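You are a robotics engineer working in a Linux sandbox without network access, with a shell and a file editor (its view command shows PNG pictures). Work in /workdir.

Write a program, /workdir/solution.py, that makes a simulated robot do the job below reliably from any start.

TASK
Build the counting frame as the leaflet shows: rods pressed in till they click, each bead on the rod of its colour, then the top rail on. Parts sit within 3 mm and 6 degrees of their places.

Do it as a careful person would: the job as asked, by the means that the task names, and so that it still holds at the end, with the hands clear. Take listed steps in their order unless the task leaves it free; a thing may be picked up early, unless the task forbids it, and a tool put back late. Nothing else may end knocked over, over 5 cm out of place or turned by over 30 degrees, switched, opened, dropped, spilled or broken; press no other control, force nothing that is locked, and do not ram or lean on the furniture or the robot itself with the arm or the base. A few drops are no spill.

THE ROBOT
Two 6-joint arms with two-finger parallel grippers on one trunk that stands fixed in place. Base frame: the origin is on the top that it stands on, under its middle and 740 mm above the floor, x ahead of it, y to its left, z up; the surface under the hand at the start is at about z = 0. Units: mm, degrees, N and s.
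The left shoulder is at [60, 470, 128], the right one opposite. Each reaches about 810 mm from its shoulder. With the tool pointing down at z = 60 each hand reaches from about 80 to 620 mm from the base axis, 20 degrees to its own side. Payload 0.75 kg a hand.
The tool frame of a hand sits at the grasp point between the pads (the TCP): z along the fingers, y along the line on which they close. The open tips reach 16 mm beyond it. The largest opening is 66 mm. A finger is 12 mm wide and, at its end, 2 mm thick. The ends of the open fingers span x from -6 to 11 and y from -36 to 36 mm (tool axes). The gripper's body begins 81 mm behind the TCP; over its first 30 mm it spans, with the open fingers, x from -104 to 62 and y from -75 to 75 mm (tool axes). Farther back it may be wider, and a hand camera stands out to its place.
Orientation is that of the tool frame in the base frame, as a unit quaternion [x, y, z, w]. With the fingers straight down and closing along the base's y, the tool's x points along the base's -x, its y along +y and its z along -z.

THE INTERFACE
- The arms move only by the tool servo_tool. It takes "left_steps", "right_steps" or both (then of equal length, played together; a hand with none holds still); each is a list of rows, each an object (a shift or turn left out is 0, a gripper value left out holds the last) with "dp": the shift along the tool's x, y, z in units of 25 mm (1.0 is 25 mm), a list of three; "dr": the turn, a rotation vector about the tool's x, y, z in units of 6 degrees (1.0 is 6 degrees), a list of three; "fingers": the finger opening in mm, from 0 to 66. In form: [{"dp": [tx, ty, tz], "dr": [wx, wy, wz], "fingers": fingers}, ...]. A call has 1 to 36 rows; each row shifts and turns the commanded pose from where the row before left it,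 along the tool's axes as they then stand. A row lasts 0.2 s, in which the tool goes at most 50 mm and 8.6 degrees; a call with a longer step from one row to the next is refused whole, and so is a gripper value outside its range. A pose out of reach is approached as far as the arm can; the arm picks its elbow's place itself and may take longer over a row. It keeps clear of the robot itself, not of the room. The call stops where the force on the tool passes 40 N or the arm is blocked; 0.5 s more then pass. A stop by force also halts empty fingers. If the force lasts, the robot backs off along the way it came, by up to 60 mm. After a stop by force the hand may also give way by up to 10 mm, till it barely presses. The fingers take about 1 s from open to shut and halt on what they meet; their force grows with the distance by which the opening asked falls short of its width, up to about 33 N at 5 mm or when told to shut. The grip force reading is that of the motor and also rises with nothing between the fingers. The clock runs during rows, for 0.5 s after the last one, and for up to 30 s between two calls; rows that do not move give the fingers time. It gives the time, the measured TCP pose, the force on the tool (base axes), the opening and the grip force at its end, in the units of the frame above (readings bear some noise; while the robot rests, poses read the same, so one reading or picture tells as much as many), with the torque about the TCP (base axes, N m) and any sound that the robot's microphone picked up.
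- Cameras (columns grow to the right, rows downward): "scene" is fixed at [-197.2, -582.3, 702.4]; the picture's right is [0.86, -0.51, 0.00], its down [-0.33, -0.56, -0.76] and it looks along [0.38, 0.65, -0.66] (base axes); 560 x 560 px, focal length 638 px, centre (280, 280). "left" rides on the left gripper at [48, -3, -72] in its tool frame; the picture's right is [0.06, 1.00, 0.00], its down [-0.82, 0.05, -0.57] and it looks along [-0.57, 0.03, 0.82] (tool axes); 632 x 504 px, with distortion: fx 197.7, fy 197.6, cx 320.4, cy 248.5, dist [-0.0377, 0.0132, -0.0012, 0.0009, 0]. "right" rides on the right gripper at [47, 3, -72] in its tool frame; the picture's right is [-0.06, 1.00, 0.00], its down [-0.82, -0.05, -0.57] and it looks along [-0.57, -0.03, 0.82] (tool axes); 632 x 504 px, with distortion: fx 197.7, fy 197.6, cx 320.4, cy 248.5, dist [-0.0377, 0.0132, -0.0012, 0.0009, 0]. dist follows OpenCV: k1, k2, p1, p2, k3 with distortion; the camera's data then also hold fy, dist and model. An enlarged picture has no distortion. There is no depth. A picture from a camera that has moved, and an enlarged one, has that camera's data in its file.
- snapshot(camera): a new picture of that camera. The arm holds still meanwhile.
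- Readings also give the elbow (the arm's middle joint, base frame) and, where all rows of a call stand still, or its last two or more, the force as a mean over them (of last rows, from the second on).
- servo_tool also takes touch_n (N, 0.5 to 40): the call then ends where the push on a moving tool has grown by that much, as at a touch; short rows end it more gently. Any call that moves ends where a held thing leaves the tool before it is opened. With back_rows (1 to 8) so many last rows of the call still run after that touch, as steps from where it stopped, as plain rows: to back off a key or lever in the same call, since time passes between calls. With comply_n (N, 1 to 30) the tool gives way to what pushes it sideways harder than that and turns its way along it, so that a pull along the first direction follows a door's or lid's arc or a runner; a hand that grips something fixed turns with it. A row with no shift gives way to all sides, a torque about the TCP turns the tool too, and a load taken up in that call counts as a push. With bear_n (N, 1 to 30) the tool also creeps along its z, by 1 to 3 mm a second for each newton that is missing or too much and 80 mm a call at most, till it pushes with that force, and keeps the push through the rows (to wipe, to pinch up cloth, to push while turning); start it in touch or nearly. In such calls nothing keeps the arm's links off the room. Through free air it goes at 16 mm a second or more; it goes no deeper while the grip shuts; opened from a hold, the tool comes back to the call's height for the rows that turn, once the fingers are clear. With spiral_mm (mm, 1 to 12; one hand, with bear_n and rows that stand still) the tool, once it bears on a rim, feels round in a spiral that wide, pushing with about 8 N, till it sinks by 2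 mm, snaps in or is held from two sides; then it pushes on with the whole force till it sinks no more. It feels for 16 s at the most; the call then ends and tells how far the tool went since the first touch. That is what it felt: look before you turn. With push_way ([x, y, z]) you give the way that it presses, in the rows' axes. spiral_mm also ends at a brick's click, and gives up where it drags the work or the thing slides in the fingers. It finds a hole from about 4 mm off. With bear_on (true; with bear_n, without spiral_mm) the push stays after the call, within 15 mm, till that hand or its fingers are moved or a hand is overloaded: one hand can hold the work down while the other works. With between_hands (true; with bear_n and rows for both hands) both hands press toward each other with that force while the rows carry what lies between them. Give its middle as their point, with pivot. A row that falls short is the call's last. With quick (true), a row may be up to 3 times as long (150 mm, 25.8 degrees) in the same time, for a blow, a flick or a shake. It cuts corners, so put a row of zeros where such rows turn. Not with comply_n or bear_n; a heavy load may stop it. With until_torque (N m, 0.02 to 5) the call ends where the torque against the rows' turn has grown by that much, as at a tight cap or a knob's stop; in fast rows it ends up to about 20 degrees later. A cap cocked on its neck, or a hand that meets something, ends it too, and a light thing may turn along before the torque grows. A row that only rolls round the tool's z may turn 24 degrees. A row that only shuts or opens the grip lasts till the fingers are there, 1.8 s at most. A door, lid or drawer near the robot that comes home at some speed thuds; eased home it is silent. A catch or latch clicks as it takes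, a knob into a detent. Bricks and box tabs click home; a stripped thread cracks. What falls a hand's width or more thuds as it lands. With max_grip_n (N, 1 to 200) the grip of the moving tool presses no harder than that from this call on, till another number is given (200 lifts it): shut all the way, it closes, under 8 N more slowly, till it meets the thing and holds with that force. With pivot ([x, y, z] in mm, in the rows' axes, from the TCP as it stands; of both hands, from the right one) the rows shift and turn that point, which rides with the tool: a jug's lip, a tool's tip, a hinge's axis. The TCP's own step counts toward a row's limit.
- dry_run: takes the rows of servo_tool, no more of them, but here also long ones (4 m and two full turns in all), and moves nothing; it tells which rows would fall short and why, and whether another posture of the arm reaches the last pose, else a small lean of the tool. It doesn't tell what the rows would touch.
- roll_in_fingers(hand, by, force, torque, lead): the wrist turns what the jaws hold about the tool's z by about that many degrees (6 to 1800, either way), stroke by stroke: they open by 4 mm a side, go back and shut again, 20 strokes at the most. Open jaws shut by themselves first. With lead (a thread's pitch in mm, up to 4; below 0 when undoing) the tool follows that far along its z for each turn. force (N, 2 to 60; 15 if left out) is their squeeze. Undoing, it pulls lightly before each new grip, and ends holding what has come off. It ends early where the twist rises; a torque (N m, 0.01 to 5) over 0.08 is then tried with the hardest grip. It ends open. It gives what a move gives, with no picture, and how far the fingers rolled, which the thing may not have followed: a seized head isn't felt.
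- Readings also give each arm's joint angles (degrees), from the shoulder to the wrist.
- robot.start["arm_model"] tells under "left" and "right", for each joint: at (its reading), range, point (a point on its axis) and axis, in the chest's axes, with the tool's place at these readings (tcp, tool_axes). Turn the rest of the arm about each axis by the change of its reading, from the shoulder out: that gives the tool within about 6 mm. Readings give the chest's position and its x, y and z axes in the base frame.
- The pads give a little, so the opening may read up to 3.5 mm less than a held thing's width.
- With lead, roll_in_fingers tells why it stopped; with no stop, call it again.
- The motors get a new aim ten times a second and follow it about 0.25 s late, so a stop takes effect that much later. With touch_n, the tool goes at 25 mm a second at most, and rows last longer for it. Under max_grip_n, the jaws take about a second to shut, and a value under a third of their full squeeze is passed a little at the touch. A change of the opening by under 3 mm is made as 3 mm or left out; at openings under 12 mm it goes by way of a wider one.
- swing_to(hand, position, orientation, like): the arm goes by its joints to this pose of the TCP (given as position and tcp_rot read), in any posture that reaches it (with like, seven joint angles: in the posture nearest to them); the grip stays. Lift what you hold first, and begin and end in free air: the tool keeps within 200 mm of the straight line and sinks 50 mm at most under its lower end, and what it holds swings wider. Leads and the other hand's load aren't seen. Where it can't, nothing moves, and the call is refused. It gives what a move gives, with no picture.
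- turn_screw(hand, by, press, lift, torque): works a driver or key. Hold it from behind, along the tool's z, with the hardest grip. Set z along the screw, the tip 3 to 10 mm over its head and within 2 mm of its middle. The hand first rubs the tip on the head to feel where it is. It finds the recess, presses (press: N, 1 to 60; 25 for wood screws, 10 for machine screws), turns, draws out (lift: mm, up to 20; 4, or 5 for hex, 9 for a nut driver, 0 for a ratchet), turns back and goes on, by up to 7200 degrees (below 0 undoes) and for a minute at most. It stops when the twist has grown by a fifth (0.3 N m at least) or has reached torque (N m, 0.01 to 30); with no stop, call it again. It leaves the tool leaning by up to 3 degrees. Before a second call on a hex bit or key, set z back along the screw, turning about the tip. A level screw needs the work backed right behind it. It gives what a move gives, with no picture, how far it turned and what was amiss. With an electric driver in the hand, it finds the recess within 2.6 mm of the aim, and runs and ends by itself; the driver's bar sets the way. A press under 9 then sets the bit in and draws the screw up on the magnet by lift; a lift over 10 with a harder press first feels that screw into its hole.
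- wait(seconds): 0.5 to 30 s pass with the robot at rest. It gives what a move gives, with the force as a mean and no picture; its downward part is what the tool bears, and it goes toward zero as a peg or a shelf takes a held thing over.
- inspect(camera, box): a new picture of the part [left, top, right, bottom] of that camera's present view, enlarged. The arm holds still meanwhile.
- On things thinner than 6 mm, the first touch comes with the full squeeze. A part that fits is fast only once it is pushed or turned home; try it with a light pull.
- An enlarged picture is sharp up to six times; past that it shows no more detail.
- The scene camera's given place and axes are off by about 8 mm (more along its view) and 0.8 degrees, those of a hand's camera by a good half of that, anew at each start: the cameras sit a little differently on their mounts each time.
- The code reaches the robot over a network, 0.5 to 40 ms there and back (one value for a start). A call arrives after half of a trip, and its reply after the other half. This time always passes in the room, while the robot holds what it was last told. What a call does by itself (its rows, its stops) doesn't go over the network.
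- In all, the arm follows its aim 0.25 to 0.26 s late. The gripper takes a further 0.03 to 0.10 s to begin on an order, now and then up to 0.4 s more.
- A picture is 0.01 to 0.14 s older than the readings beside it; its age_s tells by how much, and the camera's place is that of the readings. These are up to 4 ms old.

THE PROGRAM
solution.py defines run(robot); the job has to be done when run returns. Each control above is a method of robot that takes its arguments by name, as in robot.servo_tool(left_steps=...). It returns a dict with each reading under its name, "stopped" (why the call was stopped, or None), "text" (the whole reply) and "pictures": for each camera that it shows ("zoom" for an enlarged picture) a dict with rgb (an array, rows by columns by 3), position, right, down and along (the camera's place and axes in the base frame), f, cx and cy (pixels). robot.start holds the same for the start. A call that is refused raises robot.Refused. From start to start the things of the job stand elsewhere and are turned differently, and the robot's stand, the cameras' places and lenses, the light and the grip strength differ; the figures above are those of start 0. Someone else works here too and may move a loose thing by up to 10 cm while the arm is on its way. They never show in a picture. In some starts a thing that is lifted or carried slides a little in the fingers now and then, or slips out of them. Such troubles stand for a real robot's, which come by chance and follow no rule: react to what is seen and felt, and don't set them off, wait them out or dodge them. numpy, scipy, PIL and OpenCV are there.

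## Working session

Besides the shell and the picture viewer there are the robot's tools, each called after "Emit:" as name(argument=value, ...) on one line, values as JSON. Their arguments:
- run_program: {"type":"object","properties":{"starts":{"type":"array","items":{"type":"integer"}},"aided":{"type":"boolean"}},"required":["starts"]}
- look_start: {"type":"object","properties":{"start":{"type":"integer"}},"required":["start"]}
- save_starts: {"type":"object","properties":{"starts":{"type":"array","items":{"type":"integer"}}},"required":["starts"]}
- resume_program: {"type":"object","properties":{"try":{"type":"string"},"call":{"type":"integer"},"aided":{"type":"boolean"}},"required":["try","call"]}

Start 0 reads:
t: 0.0
left_position: [345.5, 79.0, 218.7]
left_tcp_rot: [0.0, 1.0, 0.005, -0.004]
left_contact_force: [-0.6, 0.6, 0.2]
left_moment: [0.05, 0.0, -0.01]
left_width: 66.1
left_finger_force: 0.0
left_joint angles: [53.8, 27.5, 0.0, 52.6, 0.0, 100.7, 53.8]
left_elbow: [173.0, 316.1, 367.1]
right_position: [351.7, -226.7, 220.6]
right_tcp_rot: [-0.001, 1.0, -0.004, -0.004]
right_contact_force: [1.1, -1.1, 0.6]
right_moment: [0.0, 0.06, -0.01]
right_width: 66.1
right_finger_force: 0.1
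right_joint angles: [39.8, 4.3, 0.0, 86.1, 0.0, 90.2, 39.7]
right_elbow: [123.0, -417.0, 422.9]
chest position: [-0.1, -0.1, 128.1]
chest axes: [[1.0, -0.0002, 0.0], [0.0002, 1.0, 0.0], [0.0, 0.0, 1.0]]
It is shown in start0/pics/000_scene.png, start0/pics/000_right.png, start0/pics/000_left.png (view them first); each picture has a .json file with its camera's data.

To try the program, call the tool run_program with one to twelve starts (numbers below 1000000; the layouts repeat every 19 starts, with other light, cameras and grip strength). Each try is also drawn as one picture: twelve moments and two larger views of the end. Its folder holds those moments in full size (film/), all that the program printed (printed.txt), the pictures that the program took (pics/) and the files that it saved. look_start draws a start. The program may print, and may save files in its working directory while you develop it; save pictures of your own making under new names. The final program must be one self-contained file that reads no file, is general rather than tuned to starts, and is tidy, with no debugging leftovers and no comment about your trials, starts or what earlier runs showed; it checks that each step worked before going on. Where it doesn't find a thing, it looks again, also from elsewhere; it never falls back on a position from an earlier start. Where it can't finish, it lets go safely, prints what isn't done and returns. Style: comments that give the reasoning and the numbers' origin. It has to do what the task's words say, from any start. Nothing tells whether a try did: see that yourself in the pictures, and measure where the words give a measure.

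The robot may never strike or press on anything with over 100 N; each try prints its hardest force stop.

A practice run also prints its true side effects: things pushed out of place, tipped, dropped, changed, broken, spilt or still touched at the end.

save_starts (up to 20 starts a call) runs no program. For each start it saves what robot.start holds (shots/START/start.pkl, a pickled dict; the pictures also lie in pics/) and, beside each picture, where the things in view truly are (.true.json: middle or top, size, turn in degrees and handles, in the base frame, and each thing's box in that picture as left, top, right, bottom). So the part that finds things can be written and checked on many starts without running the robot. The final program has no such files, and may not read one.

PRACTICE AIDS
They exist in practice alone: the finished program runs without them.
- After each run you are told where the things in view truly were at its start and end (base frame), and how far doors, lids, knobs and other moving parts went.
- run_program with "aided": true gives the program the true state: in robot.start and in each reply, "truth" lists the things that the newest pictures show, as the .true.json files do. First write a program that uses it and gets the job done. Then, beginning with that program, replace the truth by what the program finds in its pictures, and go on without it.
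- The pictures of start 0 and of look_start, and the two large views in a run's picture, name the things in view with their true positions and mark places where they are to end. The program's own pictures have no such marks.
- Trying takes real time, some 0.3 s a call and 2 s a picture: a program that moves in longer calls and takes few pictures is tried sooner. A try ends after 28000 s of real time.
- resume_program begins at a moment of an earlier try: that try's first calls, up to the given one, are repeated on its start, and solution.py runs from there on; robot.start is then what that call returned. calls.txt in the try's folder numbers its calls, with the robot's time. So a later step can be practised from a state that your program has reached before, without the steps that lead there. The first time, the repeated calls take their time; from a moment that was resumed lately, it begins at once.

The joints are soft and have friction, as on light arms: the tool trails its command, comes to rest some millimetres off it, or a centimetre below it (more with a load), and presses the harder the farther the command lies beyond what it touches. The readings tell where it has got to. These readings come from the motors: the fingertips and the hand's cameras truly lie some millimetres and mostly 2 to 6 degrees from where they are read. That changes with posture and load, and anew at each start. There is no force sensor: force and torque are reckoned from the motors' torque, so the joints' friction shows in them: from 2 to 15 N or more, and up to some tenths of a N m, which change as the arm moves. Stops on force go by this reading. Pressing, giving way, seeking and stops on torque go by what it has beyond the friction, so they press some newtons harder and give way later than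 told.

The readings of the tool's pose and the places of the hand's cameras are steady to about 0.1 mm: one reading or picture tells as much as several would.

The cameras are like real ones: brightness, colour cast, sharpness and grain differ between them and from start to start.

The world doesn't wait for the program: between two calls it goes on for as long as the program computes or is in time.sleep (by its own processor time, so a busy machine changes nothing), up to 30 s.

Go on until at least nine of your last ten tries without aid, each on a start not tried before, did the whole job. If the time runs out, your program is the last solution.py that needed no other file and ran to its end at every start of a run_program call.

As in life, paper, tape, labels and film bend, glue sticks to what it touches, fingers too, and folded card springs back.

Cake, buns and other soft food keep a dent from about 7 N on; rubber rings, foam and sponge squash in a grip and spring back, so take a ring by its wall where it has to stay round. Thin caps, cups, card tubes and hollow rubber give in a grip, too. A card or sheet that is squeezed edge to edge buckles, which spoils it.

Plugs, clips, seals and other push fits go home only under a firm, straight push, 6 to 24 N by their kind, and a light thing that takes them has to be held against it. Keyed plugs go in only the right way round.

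```bash
cd /workdir; ls -laR . | head -50; cat start0/pics/*.json
```

```text
.:
total 16
drwxr-xr-x  4 agent agent 4096 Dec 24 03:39 .
drwxr-xr-x 22 root  root  4096 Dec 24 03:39 ..
drwxr-xr-x  2 agent agent 4096 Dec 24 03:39 pics
drwxr-xr-x  3 agent agent 4096 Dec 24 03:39 start0

./pics:
total 8
drwxr-xr-x 2 agent agent 4096 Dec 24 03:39 .
drwxr-xr-x 4 agent agent 4096 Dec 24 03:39 ..

./start0:
total 12
drwxr-xr-x 3 agent agent 4096 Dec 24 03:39 .
drwxr-xr-x 4 agent agent 4096 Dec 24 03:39 ..
drwxr-xr-x 2 agent agent 4096 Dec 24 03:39 pics

./start0/pics:
total 1316
drwxr-xr-x 2 agent agent   4096 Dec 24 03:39 .
drwxr-xr-x 3 agent agent   4096 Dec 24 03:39 ..
-rw-r--r-- 1 agent agent    273 Jan  1  1970 000_left.json
-rw-r--r-- 1 agent agent 384850 Jan  1  1970 000_left.png
-rw-r--r-- 1 agent agent    276 Jan  1  1970 000_right.json
-rw-r--r-- 1 agent agent 457414 Jan  1  1970 000_right.png
-rw-r--r-- 1 agent agent    196 Jan  1  1970 000_scene.json
-rw-r--r-- 1 agent agent 480129 Jan  1  1970 000_scene.png
{"position": [298.5, 74.9, 291.4], "right": [-0.0585, 0.9982, 0.0115], "down": [0.8214, 0.0416, 0.5688], "along": [0.5673, 0.0427, -0.8224], "f": 197.7, "cx": 320.4, "cy": 248.5, "fy": 197.6, "dist": [-0.0377, 0.0132, -0.0012, 0.0009, 0], "model": "radial", "age_s": 0.111}{"position": [304.8, -224.1, 292.7], "right": [0.0586, 0.9983, -0.0073], "down": [0.8212, -0.0441, 0.569], "along": [0.5677, -0.0393, -0.8223], "f": 197.7, "cx": 320.4, "cy": 248.5, "fy": 197.6, "dist": [-0.0377, 0.0132, -0.0012, 0.0009, 0], "model": "radial", "age_s": 0.106}{"position": [-197.2, -582.3, 702.4], "right": [0.8618, -0.5073, 0.0], "down": [-0.3326, -0.565, -0.7551], "along": [0.3831, 0.6507, -0.6556], "f": 637.5, "cx": 280.0, "cy": 280.0, "age_s": 0.096}
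```

View /workdir/start0/pics/000_scene.png

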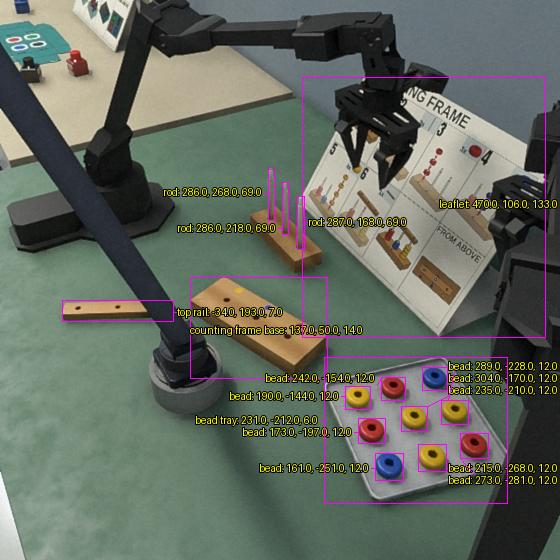

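View /workdir/start0/pics/000_right.png

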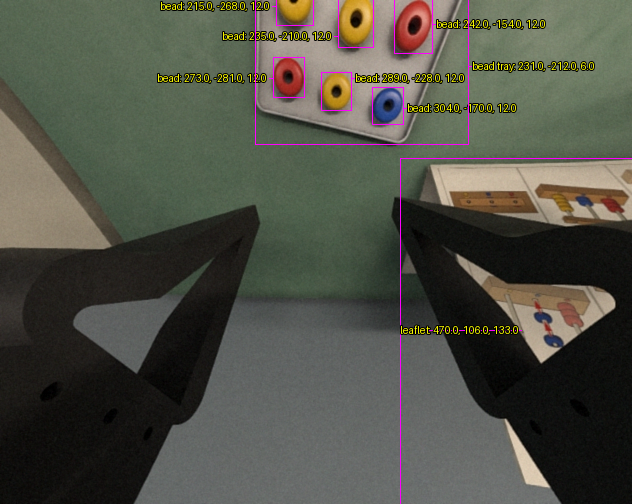

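View /workdir/start0/pics/000_left.png

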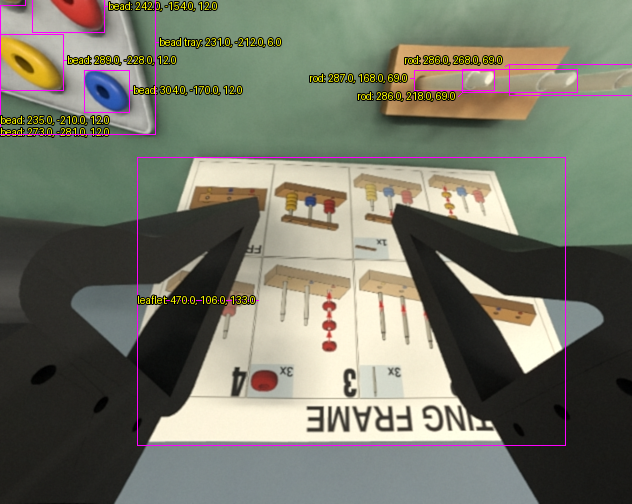

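Emit:
save_starts(starts=[0,1,2,3,4,5,6,7,8,9,10,11,12,13,14,15,16,17,18])

```text
shots/0: start.pkl, pics/000_scene.true.json, pics/000_right.true.json, pics/000_left.true.json
shots/1: start.pkl, pics/000_scene.true.json, pics/000_right.true.json, pics/000_left.true.json
shots/2: start.pkl, pics/000_scene.true.json, pics/000_right.true.json, pics/000_left.true.json
shots/3: start.pkl, pics/000_scene.true.json, pics/000_right.true.json, pics/000_left.true.json
shots/4: start.pkl, pics/000_scene.true.json, pics/000_right.true.json, pics/000_left.true.json
shots/5: start.pkl, pics/000_scene.true.json, pics/000_right.true.json, pics/000_left.true.json
shots/6: start.pkl, pics/000_scene.true.json, pics/000_right.true.json, pics/000_left.true.json
shots/7: start.pkl, pics/000_scene.true.json, pics/000_right.true.json, pics/000_left.true.json
shots/8: start.pkl, pics/000_scene.true.json, pics/000_right.true.json, pics/000_left.true.json
shots/9: start.pkl, pics/000_scene.true.json, pics/000_right.true.json, pics/000_left.true.json
shots/10: start.pkl, pics/000_scene.true.json, pics/000_right.true.json, pics/000_left.true.json
shots/11: start.pkl, pics/000_scene.true.json, pics/000_right.true.json, pics/000_left.true.json
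shots/12: start.pkl, pics/000_scene.true.json, pics/000_right.true.json, pics/000_left.true.json
shots/13: start.pkl, pics/000_scene.true.json, pics/000_right.true.json, pics/000_left.true.json
shots/14: start.pkl, pics/000_scene.true.json, pics/000_right.true.json, pics/000_left.true.json
shots/15: start.pkl, pics/000_scene.true.json, pics/000_right.true.json, pics/000_left.true.json
shots/16: start.pkl, pics/000_scene.true.json, pics/000_right.true.json, pics/000_left.true.json
shots/17: start.pkl, pics/000_scene.true.json, pics/000_right.true.json, pics/000_left.true.json
shots/18: start.pkl, pics/000_scene.true.json, pics/000_right.true.json, pics/000_left.true.json
```

```bash
cd /workdir; ls -R shots | head -40; nproc; free -g; python3 -c "import cv2,scipy,numpy,PIL;print(cv2.__version__,scipy.__version__,numpy.__version__,PIL.__version__)"; python3 --version; pip list 2>/dev/null
```

```text
shots:
0
1
10
11
12
13
14
15
16
17
18
2
3
4
5
6
7
8
9

shots/0:
pics
start.pkl

shots/0/pics:
000_left.json
000_left.png
000_left.true.json
000_right.json
000_right.png
000_right.true.json
000_scene.json
000_scene.png
000_scene.true.json

shots/1:
pics
start.pkl

2
               total        used        free      shared  buff/cache   available
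Mem:               3           0           3           0           0           3
Swap:              0           0           0
4.12.0 1.16.1 2.3.5 12.3.0
Python 3.13.15
```

```bash
cd /workdir; cat shots/0/pics/000_scene.true.json; echo; python3 -c "
import pickle
s=pickle.load(open('shots/0/start.pkl','rb'))
for k,v in s.items():
    if k=='pictures':
        for c,p in v.items(): print(c,{a:(b if a!='rgb' else b.shape) for a,b in p.items()})
    else: print(k,':',v)
"
mkdir -p v; python3 -c "
import cv2,numpy as np
for g in range(5):
    ims=[cv2.imread(f'shots/{i}/pics/000_scene.png') if i<19 else np.zeros((560,560,3),np.uint8) for i in range(g*4,g*4+4)]
    cv2.imwrite(f'v/sc{g}.png',np.vstack([np.hstack(ims[:2]),np.hstack(ims[2:])]))
"
```

```text
{"time_s": 0.0, "things": [{"name": "counting frame base", "centre": [137.0, 50.0, 14.0], "size": [210.0, 76.0, 28.0], "yaw": 110.0, "tilt": 0, "foot_top_z": [0.0, 28.0], "box": [190, 277, 327, 378]}, {"name": "top rail", "centre": [-34.0, 193.0, 7.0], "size": [170.0, 26.0, 14.0], "yaw": 153.0, "tilt": 0, "foot_top_z": [0.0, 14.0], "box": [62, 300, 173, 321]}, {"name": "bead", "centre": [190.0, -144.0, 12.0], "size": [34.0, 34.0, 15.0], "yaw": -104.0, "tilt": 0, "foot_top_z": [4.0, 19.0], "box": [345, 386, 370, 409]}, {"name": "bead", "centre": [173.0, -197.0, 12.0], "size": [34.0, 34.0, 15.0], "yaw": -104.0, "tilt": 0, "foot_top_z": [4.0, 19.0], "box": [358, 418, 385, 443]}, {"name": "bead", "centre": [161.0, -251.0, 12.0], "size": [34.0, 34.0, 15.0], "yaw": -104.0, "tilt": 0, "foot_top_z": [4.0, 19.0], "box": [375, 453, 403, 480]}, {"name": "bead", "centre": [242.0, -154.0, 12.0], "size": [34.0, 34.0, 15.0], "yaw": -104.0, "tilt": 0, "foot_top_z": [4.0, 19.0], "box": [381, 377, 405, 400]}, {"name": "bead", "centre": [235.0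, -210.0, 12.0], "size": [34.0, 34.0, 15.0], "yaw": -104.0, "tilt": 0, "foot_top_z": [4.0, 19.0], "box": [401, 406, 427, 431]}, {"name": "bead", "centre": [215.0, -268.0, 12.0], "size": [34.0, 34.0, 15.0], "yaw": -104.0, "tilt": 0, "foot_top_z": [4.0, 19.0], "box": [418, 444, 446, 471]}, {"name": "bead", "centre": [304.0, -170.0, 12.0], "size": [34.0, 34.0, 15.0], "yaw": -104.0, "tilt": 0, "foot_top_z": [4.0, 19.0], "box": [422, 367, 447, 390]}, {"name": "bead", "centre": [289.0, -228.0, 12.0], "size": [34.0, 34.0, 15.0], "yaw": -104.0, "tilt": 0, "foot_top_z": [4.0, 19.0], "box": [441, 400, 468, 424]}, {"name": "bead", "centre": [273.0, -281.0, 12.0], "size": [34.0, 34.0, 15.0], "yaw": -104.0, "tilt": 0, "foot_top_z": [4.0, 19.0], "box": [460, 433, 488, 458]}, {"name": "rod", "centre": [286.0, 268.0, 69.0], "size": [10.0, 10.0, 124.0], "yaw": -90.0, "tilt": 0, "foot_top_z": [7.0, 131.0], "box": [268, 169, 274, 220]}, {"name": "rod", "centre": [286.0, 218.0, 69.0], "size": [10.0, 10.0, 124.0], "yaw": -90.0, "tilt": 0, "foot_top_z": [7.0, 131.0], "box": [282, 182, 288, 234]}, {"name": "rod", "centre": [287.0, 168.0, 69.0], "size": [10.0, 10.0, 124.0], "yaw": -90.0, "tilt": 0, "foot_top_z": [7.0, 131.0], "box": [297, 196, 304, 249]}, {"name": "leaflet", "centre": [470.0, 106.0, 133.0], "size": [420.0, 193.0, 265.0], "yaw": -91.0, "tilt": 0, "foot_top_z": [0.0, 265.0], "box": [302, 77, 545, 337]}, {"name": "bead tray", "centre": [231.0, -212.0, 6.0], "size": [190.0, 190.0, 12.0], "yaw": -104.0, "tilt": 0, "foot_top_z": [0.0, 12.0], "box": [324, 357, 507, 503]}]}
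stopped : None
text : t: 0.0
left_position: [345.5, 79.0, 218.7]
left_tcp_rot: [0.0, 1.0, 0.005, -0.004]
left_contact_force: [-0.6, 0.6, 0.2]
left_moment: [0.05, 0.0, -0.01]
left_width: 66.1
left_finger_force: 0.0
left_joint angles: [53.8, 27.5, 0.0, 52.6, 0.0, 100.7, 53.8]
left_elbow: [173.0, 316.1, 367.1]
right_position: [351.7, -226.7, 220.6]
right_tcp_rot: [-0.001, 1.0, -0.004, -0.004]
right_contact_force: [1.1, -1.1, 0.6]
right_moment: [0.0, 0.06, -0.01]
right_width: 66.1
right_finger_force: 0.1
right_joint angles: [39.8, 4.3, 0.0, 86.1, 0.0, 90.2, 39.7]
right_elbow: [123.0, -417.0, 422.9]
chest position: [-0.1, -0.1, 128.1]
chest axes: [[1.0, -0.0002, 0.0], [0.0002, 1.0, 0.0], [0.0, 0.0, 1.0]]
t : 0.0
left_position : [345.5, 79.0, 218.7]
left_tcp_rot : [0.0, 1.0, 0.005, -0.004]
left_contact_force : [-0.6, 0.6, 0.2]
left_moment : [0.05, 0.0, -0.01]
left_width : 66.1
left_finger_force : 0.0
left_joint angles : [53.8, 27.5, 0.0, 52.6, 0.0, 100.7, 53.8]
left_elbow : [173.0, 316.1, 367.1]
right_position : [351.7, -226.7, 220.6]
right_tcp_rot : [-0.001, 1.0, -0.004, -0.004]
right_contact_force : [1.1, -1.1, 0.6]
right_moment : [0.0, 0.06, -0.01]
right_width : 66.1
right_finger_force : 0.1
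right_joint angles : [39.8, 4.3, 0.0, 86.1, 0.0, 90.2, 39.7]
right_elbow : [123.0, -417.0, 422.9]
chest position : [-0.1, -0.1, 128.1]
chest axes : [[1.0, -0.0002, 0.0], [0.0002, 1.0, 0.0], [0.0, 0.0, 1.0]]
scene {'position': array([-197.2, -582.3,  702.4]), 'right': array([ 0.8618, -0.5073,  0.    ]), 'down': array([-0.3326, -0.565 , -0.7551]), 'along': array([ 0.3831,  0.6507, -0.6556]), 'f': 637.5, 'cx': 280.0, 'cy': 280.0, 'age_s': 0.096, 'rgb': (560, 560, 3)}
right {'position': array([ 304.8, -224.1,  292.7]), 'right': array([ 0.0586,  0.9983, -0.0073]), 'down': array([ 0.8212, -0.0441,  0.569 ]), 'along': array([ 0.5677, -0.0393, -0.8223]), 'f': 197.7, 'cx': 320.4, 'cy': 248.5, 'fy': 197.6, 'dist': array([-0.0377,  0.0132, -0.0012,  0.0009,  0.    ]), 'model': 'radial', 'age_s': 0.106, 'rgb': (504, 632, 3)}
left {'position': array([298.5,  74.9, 291.4]), 'right': array([-0.0585,  0.9982,  0.0115]), 'down': array([0.8214, 0.0416, 0.5688]), 'along': array([ 0.5673,  0.0427, -0.8224]), 'f': 197.7, 'cx': 320.4, 'cy': 248.5, 'fy': 197.6, 'dist': array([-0.0377,  0.0132, -0.0012,  0.0009,  0.    ]), 'model': 'radial', 'age_s': 0.111, 'rgb': (504, 632, 3)}
arm_model : {'left': {'at': [53.85, 27.46, 0.0, 52.58, 0.03, 100.74, 53.78], 'range': [[-175.0, 175.0], [-104.0, 70.0], [0.0, 0.0], [2.0, 178.0], [-175.0, 175.0], [-105.0, 126.0], [-175.0, 175.0]], 'point': [[60.0, 470.0, -48.0], [60.0, 470.0, 0.0], [60.0, 470.0, 0.0], [172.8, 315.6, 238.8], [289.0, 156.6, 273.3], [347.1, 77.0, 290.6], [346.2, 78.2, 185.9]], 'axis': [[0.0, 0.0, -1.0], [0.8075, 0.5899, 0.0], [0.0, 0.0, 0.0], [0.8075, 0.5899, 0.0], [-0.581, 0.7953, -0.1729], [0.8075, 0.5898, -0.0005], [0.0084, -0.0107, 0.9999]], 'slides': [False, False, False, False, False, False, False], 'tcp': [345.5, 79.2, 90.9], 'tool_axes':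 [[-1.0, 0.0005, 0.0076], [0.0006, 0.9999, 0.0107], [-0.0076, 0.0107, -0.9999]]}, 'right': {'at': [39.85, 4.33, 0.0, 86.11, -0.02, 90.17, 39.71], 'range': [[-175.0, 175.0], [-104.0, 70.0], [0.0, 0.0], [2.0, 178.0], [-175.0, 175.0], [-105.0, 126.0], [-175.0, 175.0]], 'point': [[60.0, -470.0, -48.0], [60.0, -470.0, 0.0], [60.0, -470.0, 0.0], [123.0, -417.4, 294.7], [276.5, -289.3, 293.1], [353.3, -225.2, 292.4], [352.5, -226.0, 187.6]], 'axis': [[0.0, 0.0, 1.0], [-0.6407, 0.7678, 0.0], [0.0, 0.0, 0.0], [-0.6407, 0.7678, 0.0], [0.7678, 0.6407, -0.0077], [-0.6407, 0.7678, -0.0003], [-0.0081, -0.0072, -0.9999]], 'slides': [False, False, False, False, False, False, False], 'tcp': [351.8, -226.6, 92.6], 'tool_axes': [[-1.0, -0.0015, 0.0073], [-0.0015, 1.0, -0.0071], [-0.0073, -0.0072, -0.9999]]}}
```

View /workdir/v/sc0.png

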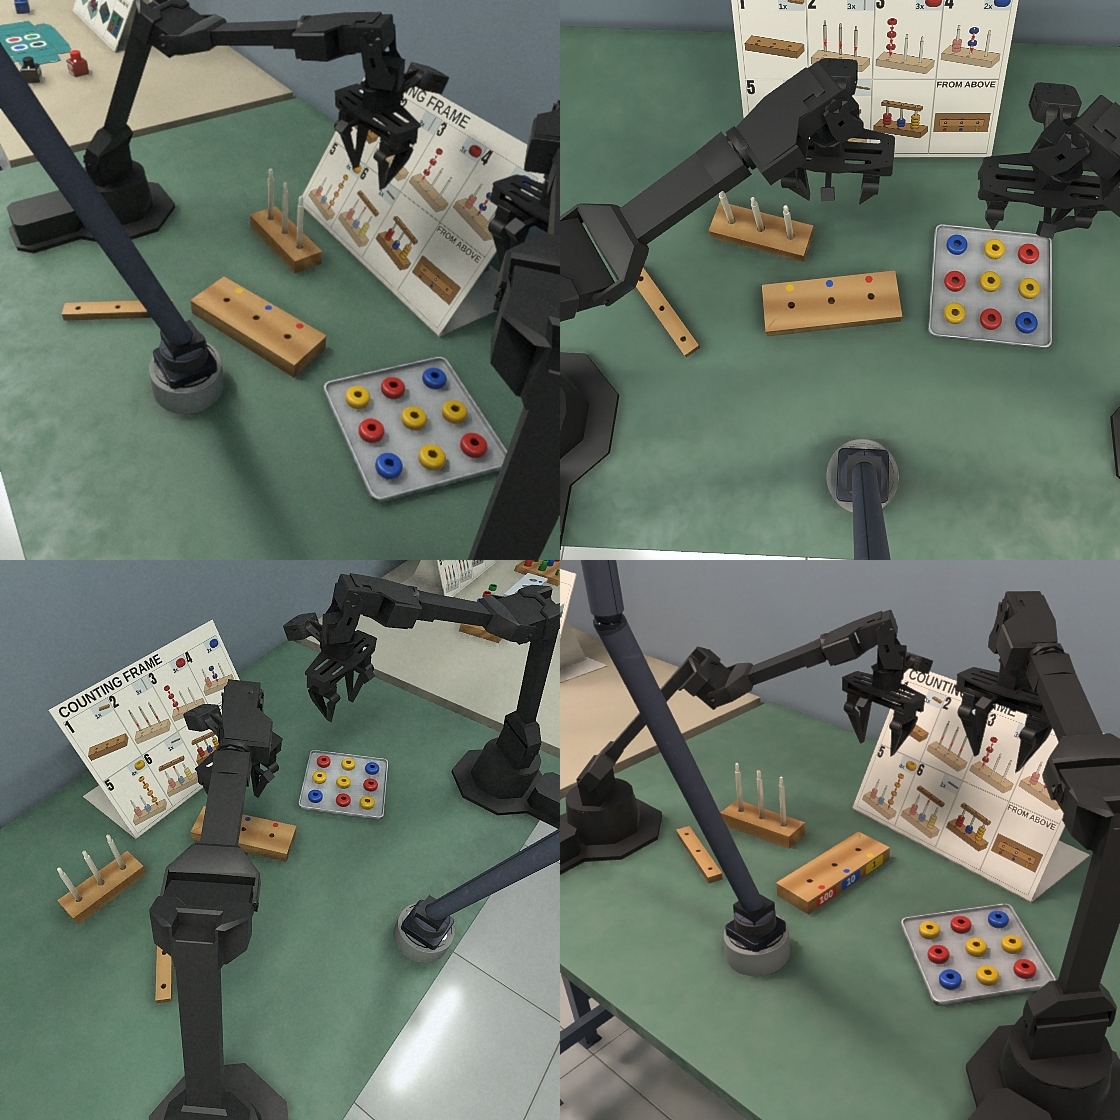

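View /workdir/v/sc1.png

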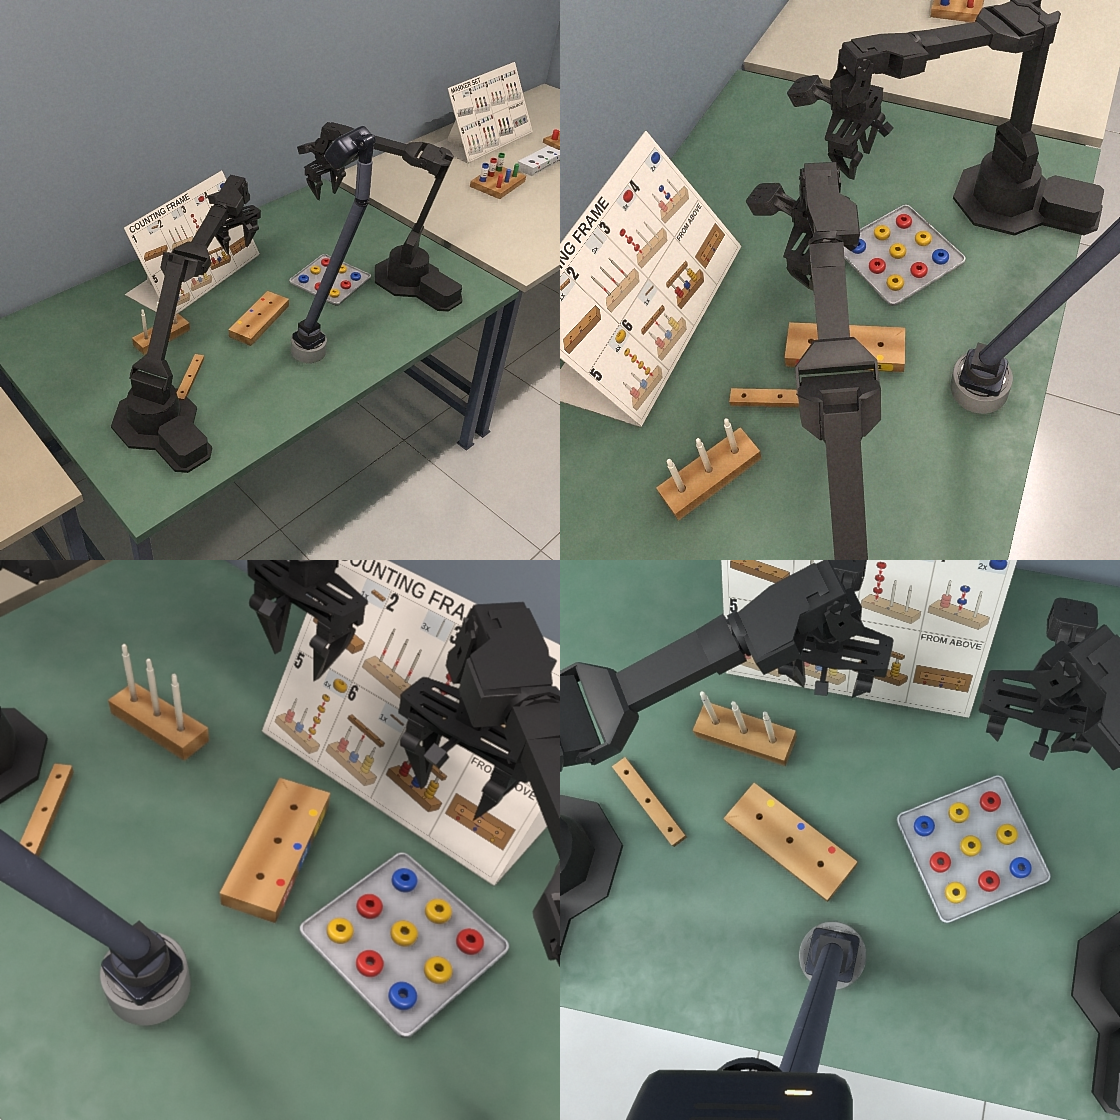

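View /workdir/v/sc2.png

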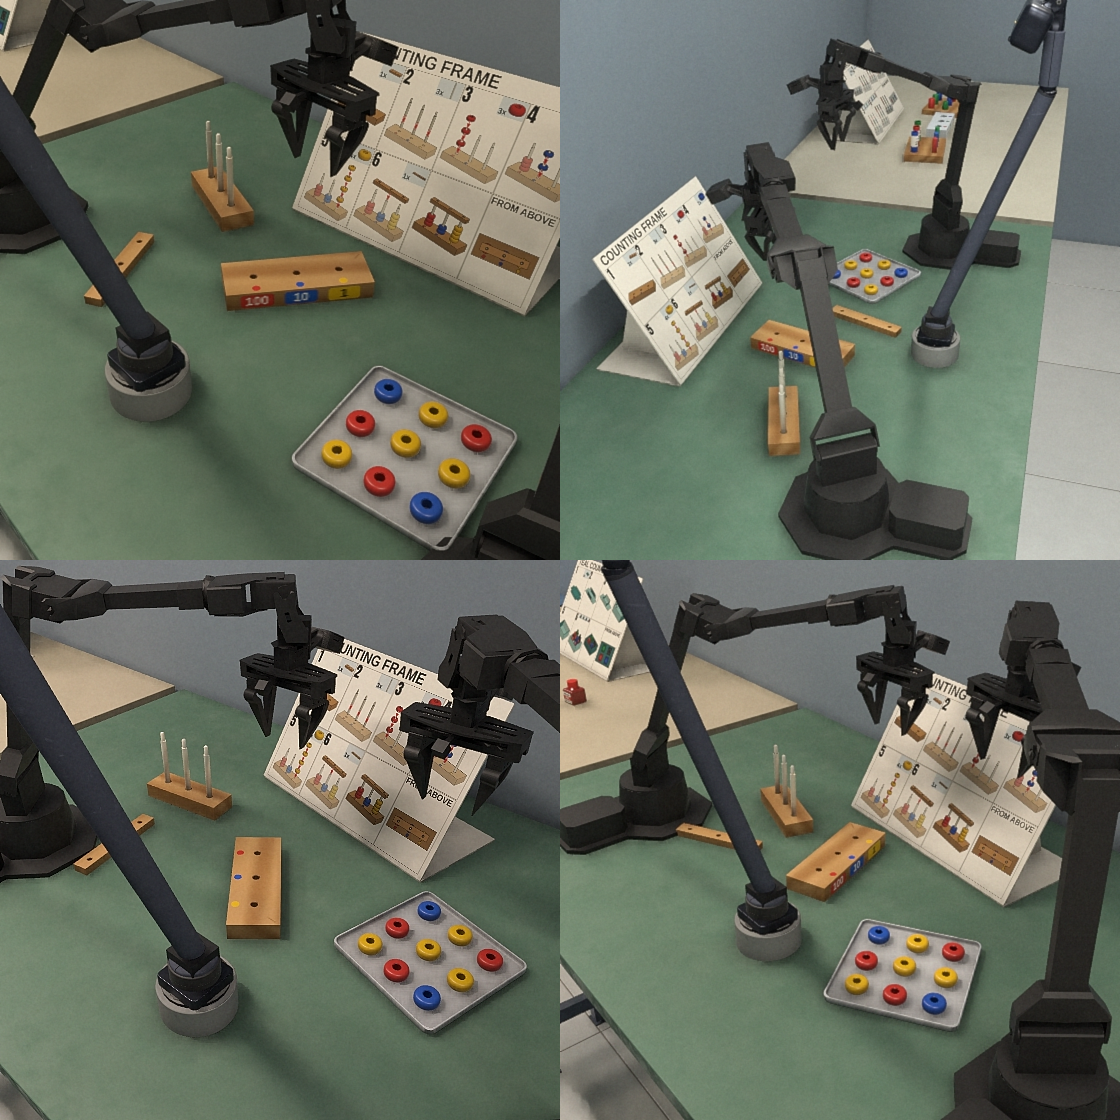

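View /workdir/v/sc3.png

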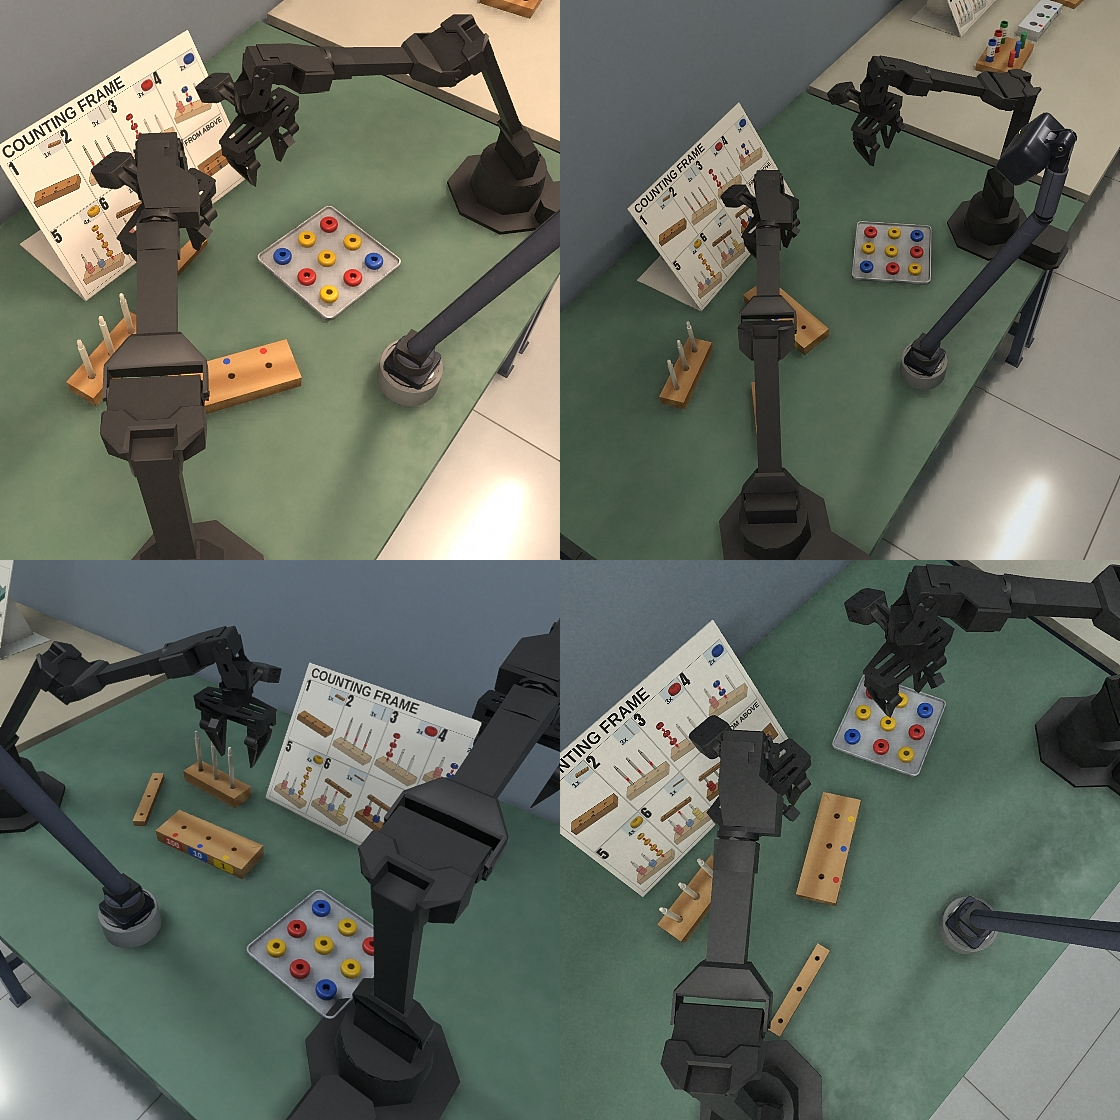

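View /workdir/v/sc4.png

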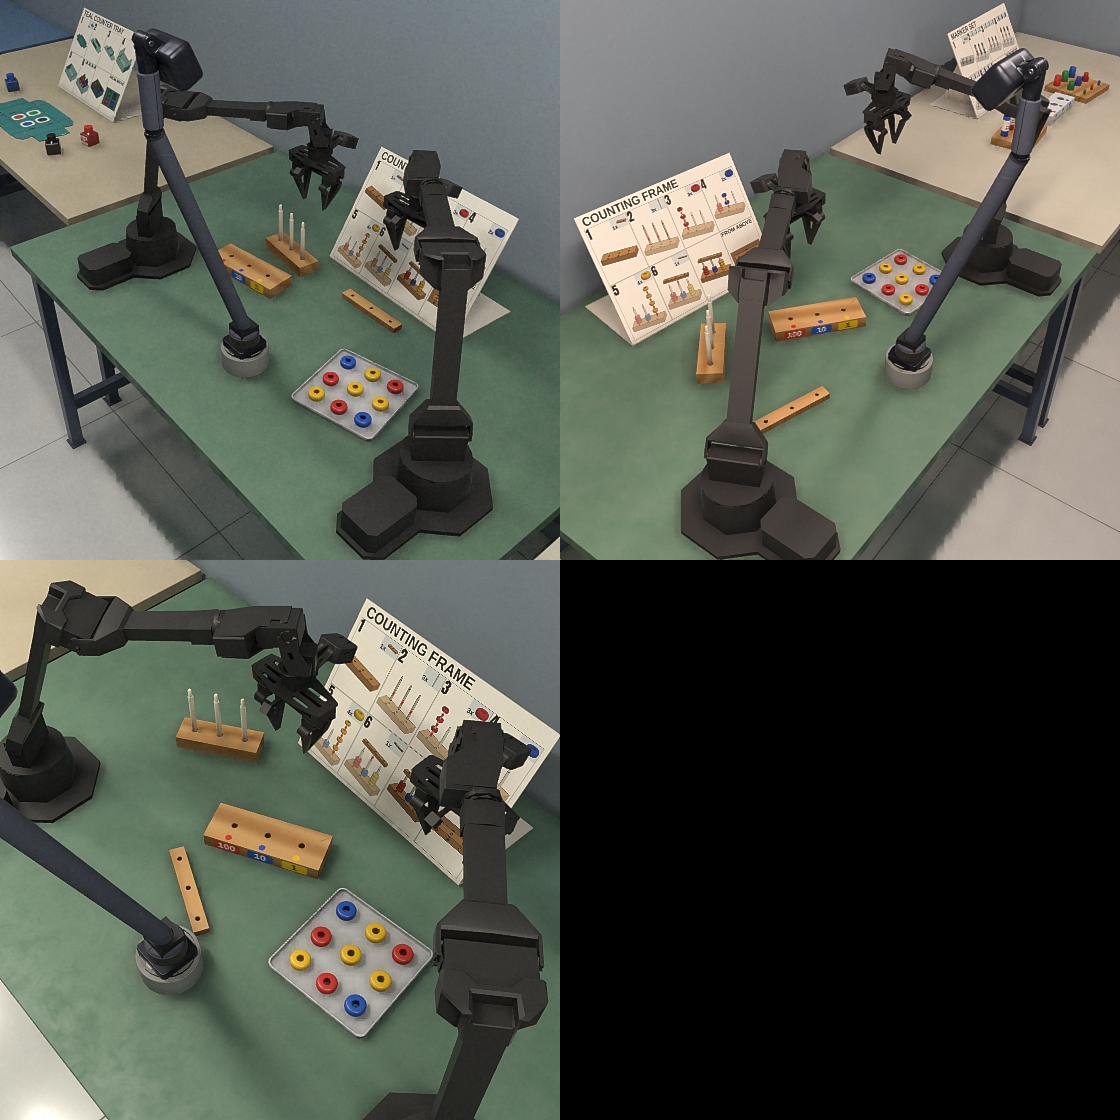

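```bash
cd /workdir; python3 -c "
import json,pickle,numpy as np
for i in range(19):
    s=pickle.load(open(f'shots/{i}/start.pkl','rb'))
    T={}
    seen=set()
    for c in ['scene','left','right']:
        for t in json.load(open(f'shots/{i}/pics/000_{c}.true.json'))['things']:
            k=(t['name'],tuple(t['centre']))
            if k in seen: continue
            seen.add(k)
            T.setdefault(t['name'],[]).append(t)
    f=lambda n:' '.join('(%d,%d|%d)'%(t['centre'][0],t['centre'][1],t['yaw']) for t in T.get(n,[]))
    print(i,'base',f('counting frame base'),'rail',f('top rail'),'rods',f('rod'),'tray',f('bead tray'),'leaf',f('leaflet'),'nb',len(T['bead']),[k for k in T if k not in ['counting frame base','top rail','rod','bead tray','leaflet','bead']])
    print('     L',s['left_position'],'R',s['right_position'],'cam',s['pictures']['scene']['position'],s['pictures']['scene']['f'],s['chest position'], set((t['name'],tuple(t['size'])) for n in T for t in T[n] if n in ('rod','bead','top rail','counting frame base')) if i<3 else '')
"
```

```text
0 base (137,50|110) rail (-34,193|153) rods (286,268|-90) (286,218|-90) (287,168|-90) tray (231,-212|-104) leaf (470,106|-91) nb 9 []
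     L [345.5, 79.0, 218.7] R [351.7, -226.7, 220.6] cam [-197.2 -582.3  702.4] 637.5 [-0.1, -0.1, 128.1] {('top rail', (170.0, 26.0, 14.0)), ('rod', (10.0, 10.0, 124.0)), ('bead', (34.0, 34.0, 15.0)), ('counting frame base', (210.0, 76.0, 28.0))}
1 base (257,55|99) rail (238,320|40) rods (386,223|-103) (375,175|-103) (363,126|-103) tray (302,-197|-94) leaf  nb 9 ['rod block']
     L [349.8, 58.5, 218.0] R [301.8, -186.5, 250.1] cam [-45.9  30.9 952.8] 628.1 [-0.1, -0.0, 127.8] {('top rail', (170.0, 26.0, 14.0)), ('rod', (10.0, 10.0, 124.0)), ('bead', (34.0, 34.0, 15.0)), ('counting frame base', (210.0, 76.0, 28.0))}
2 base (410,34|24) rail (337,326|137) rods (536,359|-94) (533,309|-94) (529,259|-94) tray (333,-229|-61) leaf  nb 9 ['rod block']
     L [342.7, 89.9, 218.6] R [320.4, -150.8, 276.4] cam [-56.7 471.9 817.9] 477.1 [-0.0, -0.1, 128.2] {('top rail', (170.0, 26.0, 14.0)), ('rod', (10.0, 10.0, 124.0)), ('bead', (34.0, 34.0, 15.0)), ('counting frame base', (210.0, 76.0, 28.0))}
3 base (227,34|-3) rail (115,267|68) rods (246,288|-81) (254,238|-81) (261,189|-81) tray  leaf (495,-69|-95) nb 9 ['rod block']
     L [352.7, 36.5, 218.3] R [271.4, -228.2, 321.0] cam [-593.3 -671.9  834.2] 769.3 [0.1, 0.1, 128.0] 
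4 base (190,25|109) rail (120,320|-53) rods (310,336|-88) (312,286|-88) (314,236|-88) tray (202,-270|-79) leaf (501,41|-78) nb 9 []
     L [289.3, 19.6, 218.6] R [309.3, -333.5, 251.1] cam [-1176.8  1091.8  1462.1] 769.3 [0.1, 0.1, 128.1] 
5 base (244,7|-163) rail (316,139|-162) rods (391,347|-120) (366,304|-120) (341,261|-120) tray (221,-242|-124) leaf (617,59|-88) nb 9 []
     L [289.7, 11.8, 218.0] R [294.0, -197.4, 270.3] cam [ -27.3  677.6 1128.1] 737.5 [0.2, 0.0, 128.0] 
6 base (251,26|22) rail (71,305|-144) rods (294,376|-86) (298,326|-86) (302,276|-86) tray (261,-181|-97) leaf (501,-7|-89) nb 9 []
     L [345.0, 82.9, 251.1] R [318.6, -155.4, 220.5] cam [-178.2 -371.2  808.4] 729.4 [0.1, -0.0, 127.9] 
7 base (161,103|64) rail (181,345|51) rods (332,268|-97) (325,218|-97) (319,168|-97) tray  leaf (528,69|-89) nb 9 ['rod block']
     L [345.9, 77.2, 218.4] R [300.8, -186.6, 257.6] cam [-36.9 -23.7 989.9] 620.5 [0.0, -0.0, 128.0] 
8 base (274,33|-33) rail (106,235|-150) rods (351,332|-109) (335,285|-109) (319,238|-109) tray  leaf (534,-5|-83) nb 9 ['rod block']
     L [289.9, 16.3, 217.8] R [435.6, -332.6, 220.0] cam [-307.6 -571.8  667.8] 724.0 [-0.1, 0.1, 128.1] 
9 base (271,66|169) rail (170,-74|-17) rods (211,346|-70) (229,299|-70) (246,252|-70) tray (215,-278|-116) leaf (556,34|-91) nb 9 []
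     L [353.2, 36.0, 220.9] R [300.2, -292.2, 346.4] cam [-184.6 1339.4  954.3] 769.3 [0.1, 0.0, 127.8] 
10 base (211,94|-140) rail (142,355|-170) rods (314,416|-82) (322,367|-82) (329,317|-82) tray (260,-180|-105) leaf (531,95|-102) nb 9 []
     L [327.3, 135.5, 219.8] R [324.9, -141.6, 219.4] cam [-318.  -404.6  627.7] 613.1 [-0.0, -0.2, 128.0] 
11 base (215,94|19) rail (99,301|117) rods (268,348|-108) (253,301|-108) (238,253|-108) tray  leaf (454,28|-94) nb 9 ['rod block']
     L [339.6, 102.2, 240.7] R [308.6, -174.2, 276.6] cam [-520.8 -789.2  738.2] 769.3 [0.1, -0.1, 128.0] 
12 base (224,177|55) rail (452,58|-87) rods (403,308|-85) (407,258|-85) (411,209|-85) tray (239,-124|-101) leaf (603,-20|-96) nb 9 []
     L [304.6, 181.8, 273.3] R [345.8, -75.8, 218.5] cam [-188.8  631.6 1092.7] 769.3 [0.0, -0.0, 128.0] 
13 base (335,45|167) rail (227,288|132) rods (412,335|-73) (426,287|-73) (441,239|-73) tray  leaf (619,-71|-87) nb 9 ['rod block']
     L [352.5, 39.5, 218.3] R [268.7, -231.4, 336.9] cam [-341.2  880.6 1424.8] 769.3 [-0.1, -0.1, 128.1] 
14 base (227,32|-82) rail (252,242|34) rods (380,206|-91) (379,156|-91) (378,106|-91) tray  leaf (514,-164|-90) nb 9 ['rod block']
     L [290.3, -0.7, 218.3] R [326.2, -461.7, 336.7] cam [-301.9 -589.4  771.3] 551.1 [0.1, 0.0, 128.0] 
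15 base (288,64|-60) rail (146,291|-77) rods (391,353|-80) (399,304|-80) (407,255|-80) tray (384,-219|-69) leaf (584,168|-88) nb 9 []
     L [328.8, 131.9, 263.5] R [323.8, -144.4, 270.6] cam [ 62.9 260.1 982.9] 531.3 [0.0, 0.2, 127.8] 
16 base (199,250|-82) rail (325,-46|90) rods (330,291|-96) (324,241|-96) (319,192|-96) tray  leaf (489,-31|-93) nb 9 ['rod block']
     L [319.9, 153.2, 219.9] R [326.8, -136.5, 219.8] cam [-706.8 -996.3 1083.5] 769.3 [-0.0, 0.1, 128.0] 
17 base (252,-12|-128) rail (126,239|73) rods (332,253|-50) (365,215|-50) (397,177|-50) tray  leaf (592,75|-98) nb 9 ['rod block']
     L [289.9, 12.2, 218.7] R [298.8, -339.9, 314.4] cam [-553.8 1063.7 1141.3] 769.3 [0.0, -0.1, 127.9] 
18 base (269,71|-63) rail (106,89|-115) rods (334,353|-58) (361,311|-58) (388,269|-58) tray (213,-184|-84) leaf (554,-6|-94) nb 9 []
     L [342.6, 90.5, 218.7] R [359.3, -214.3, 219.9] cam [-245.4 -525.9 1091.9] 769.3 [0.0, 0.1, 128.1] 
```

```bash
cd /workdir; cat > solution.py <<'EOF'
import numpy as np, cv2, pickle
from scipy.spatial.transform import Rotation as Rot

def pose(r,h):
    return np.array(r[h+'_position'],float), Rot.from_quat(r[h+'_tcp_rot']).as_matrix()
DOWN=np.diag([-1.,1,-1])
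def down(yaw): return Rot.from_euler('z',yaw,degrees=True).as_matrix()@DOWN
def rows(p0,R0,p1,R1,step=40,astep=8,f=None):
    rv=Rot.from_matrix(R0.T@R1).as_rotvec()
    n=int(max(1,np.ceil(np.linalg.norm(p1-p0)/step),np.ceil(np.degrees(np.linalg.norm(rv))/astep)))
    out=[];R=R0
    for i in range(n):
        d={'dp':(R.T@(p1-p0)/n/25).tolist(),'dr':(np.degrees(rv)/n/6).tolist()}
        if f is not None: d['fingers']=f
        out.append(d); R=R@Rot.from_rotvec(rv/n).as_matrix()
    return out
def run(robot):
    r=robot.start
    def go(h,p,R,**k):
        nonlocal r
        p0,R0=pose(r,h)
        r=robot.servo_tool(**{h+'_steps':rows(p0,R0,np.array(p,float),R,**k)})
        p1,R1=pose(r,h)
        print(h,'want',p,'err',(p1-p).round(1),np.degrees(Rot.from_matrix(R1@R.T).as_rotvec()).round(1),r[h+'_contact_force'],r['stopped'],r['t'],list(r['pictures']))
    go('left',[300,400,300],down(0))
    print(r['text'])
    go('right',[250,-400,300],down(0))
    for i in range(3):
        r=robot.servo_tool(left_steps=[{'dp':[0,0,0]}]); print(r['left_position'],r['left_tcp_rot'],r['t'])
    r=robot.snapshot(camera='scene'); print(r['text'],list(r))
    r=robot.inspect(camera='scene',box=[160,0,460,200]); print(r['text'],{k:v for k,v in r['pictures']['zoom'].items() if k!='rgb'},r['pictures']['zoom']['rgb'].shape)
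    r=robot.inspect(camera='scene',box=[140,170,260,290])
    r=robot.inspect(camera='scene',box=[190,230,350,370])
    r=robot.inspect(camera='scene',box=[370,220,500,350])
    r=robot.wait(seconds=0.5)
    go('left',[330,175,220],down(0))
    r=robot.snapshot(camera='left')
    r=robot.inspect(camera='left',box=[200,0,440,240]); print(r['text'],{k:v for k,v in r['pictures']['zoom'].items() if k!='rgb'},r['pictures']['zoom']['rgb'].shape)
    r=robot.wait(seconds=0.5)
    go('left',[257,55,200],down(0))
    go('left',[257,55,80],down(0))
    r=robot.snapshot(camera='left')
    r=robot.inspect(camera='left',box=[200,60,440,300])
    r=robot.wait(seconds=0.5)
    go('right',[302,-197,80],down(0))
    r=robot.snapshot(camera='right')
    r=robot.inspect(camera='right',box=[200,60,440,300])
    print(robot.dry_run(left_steps=[{'dp':[0,0,-4]}]))
EOF
```

```text
(no output)
```

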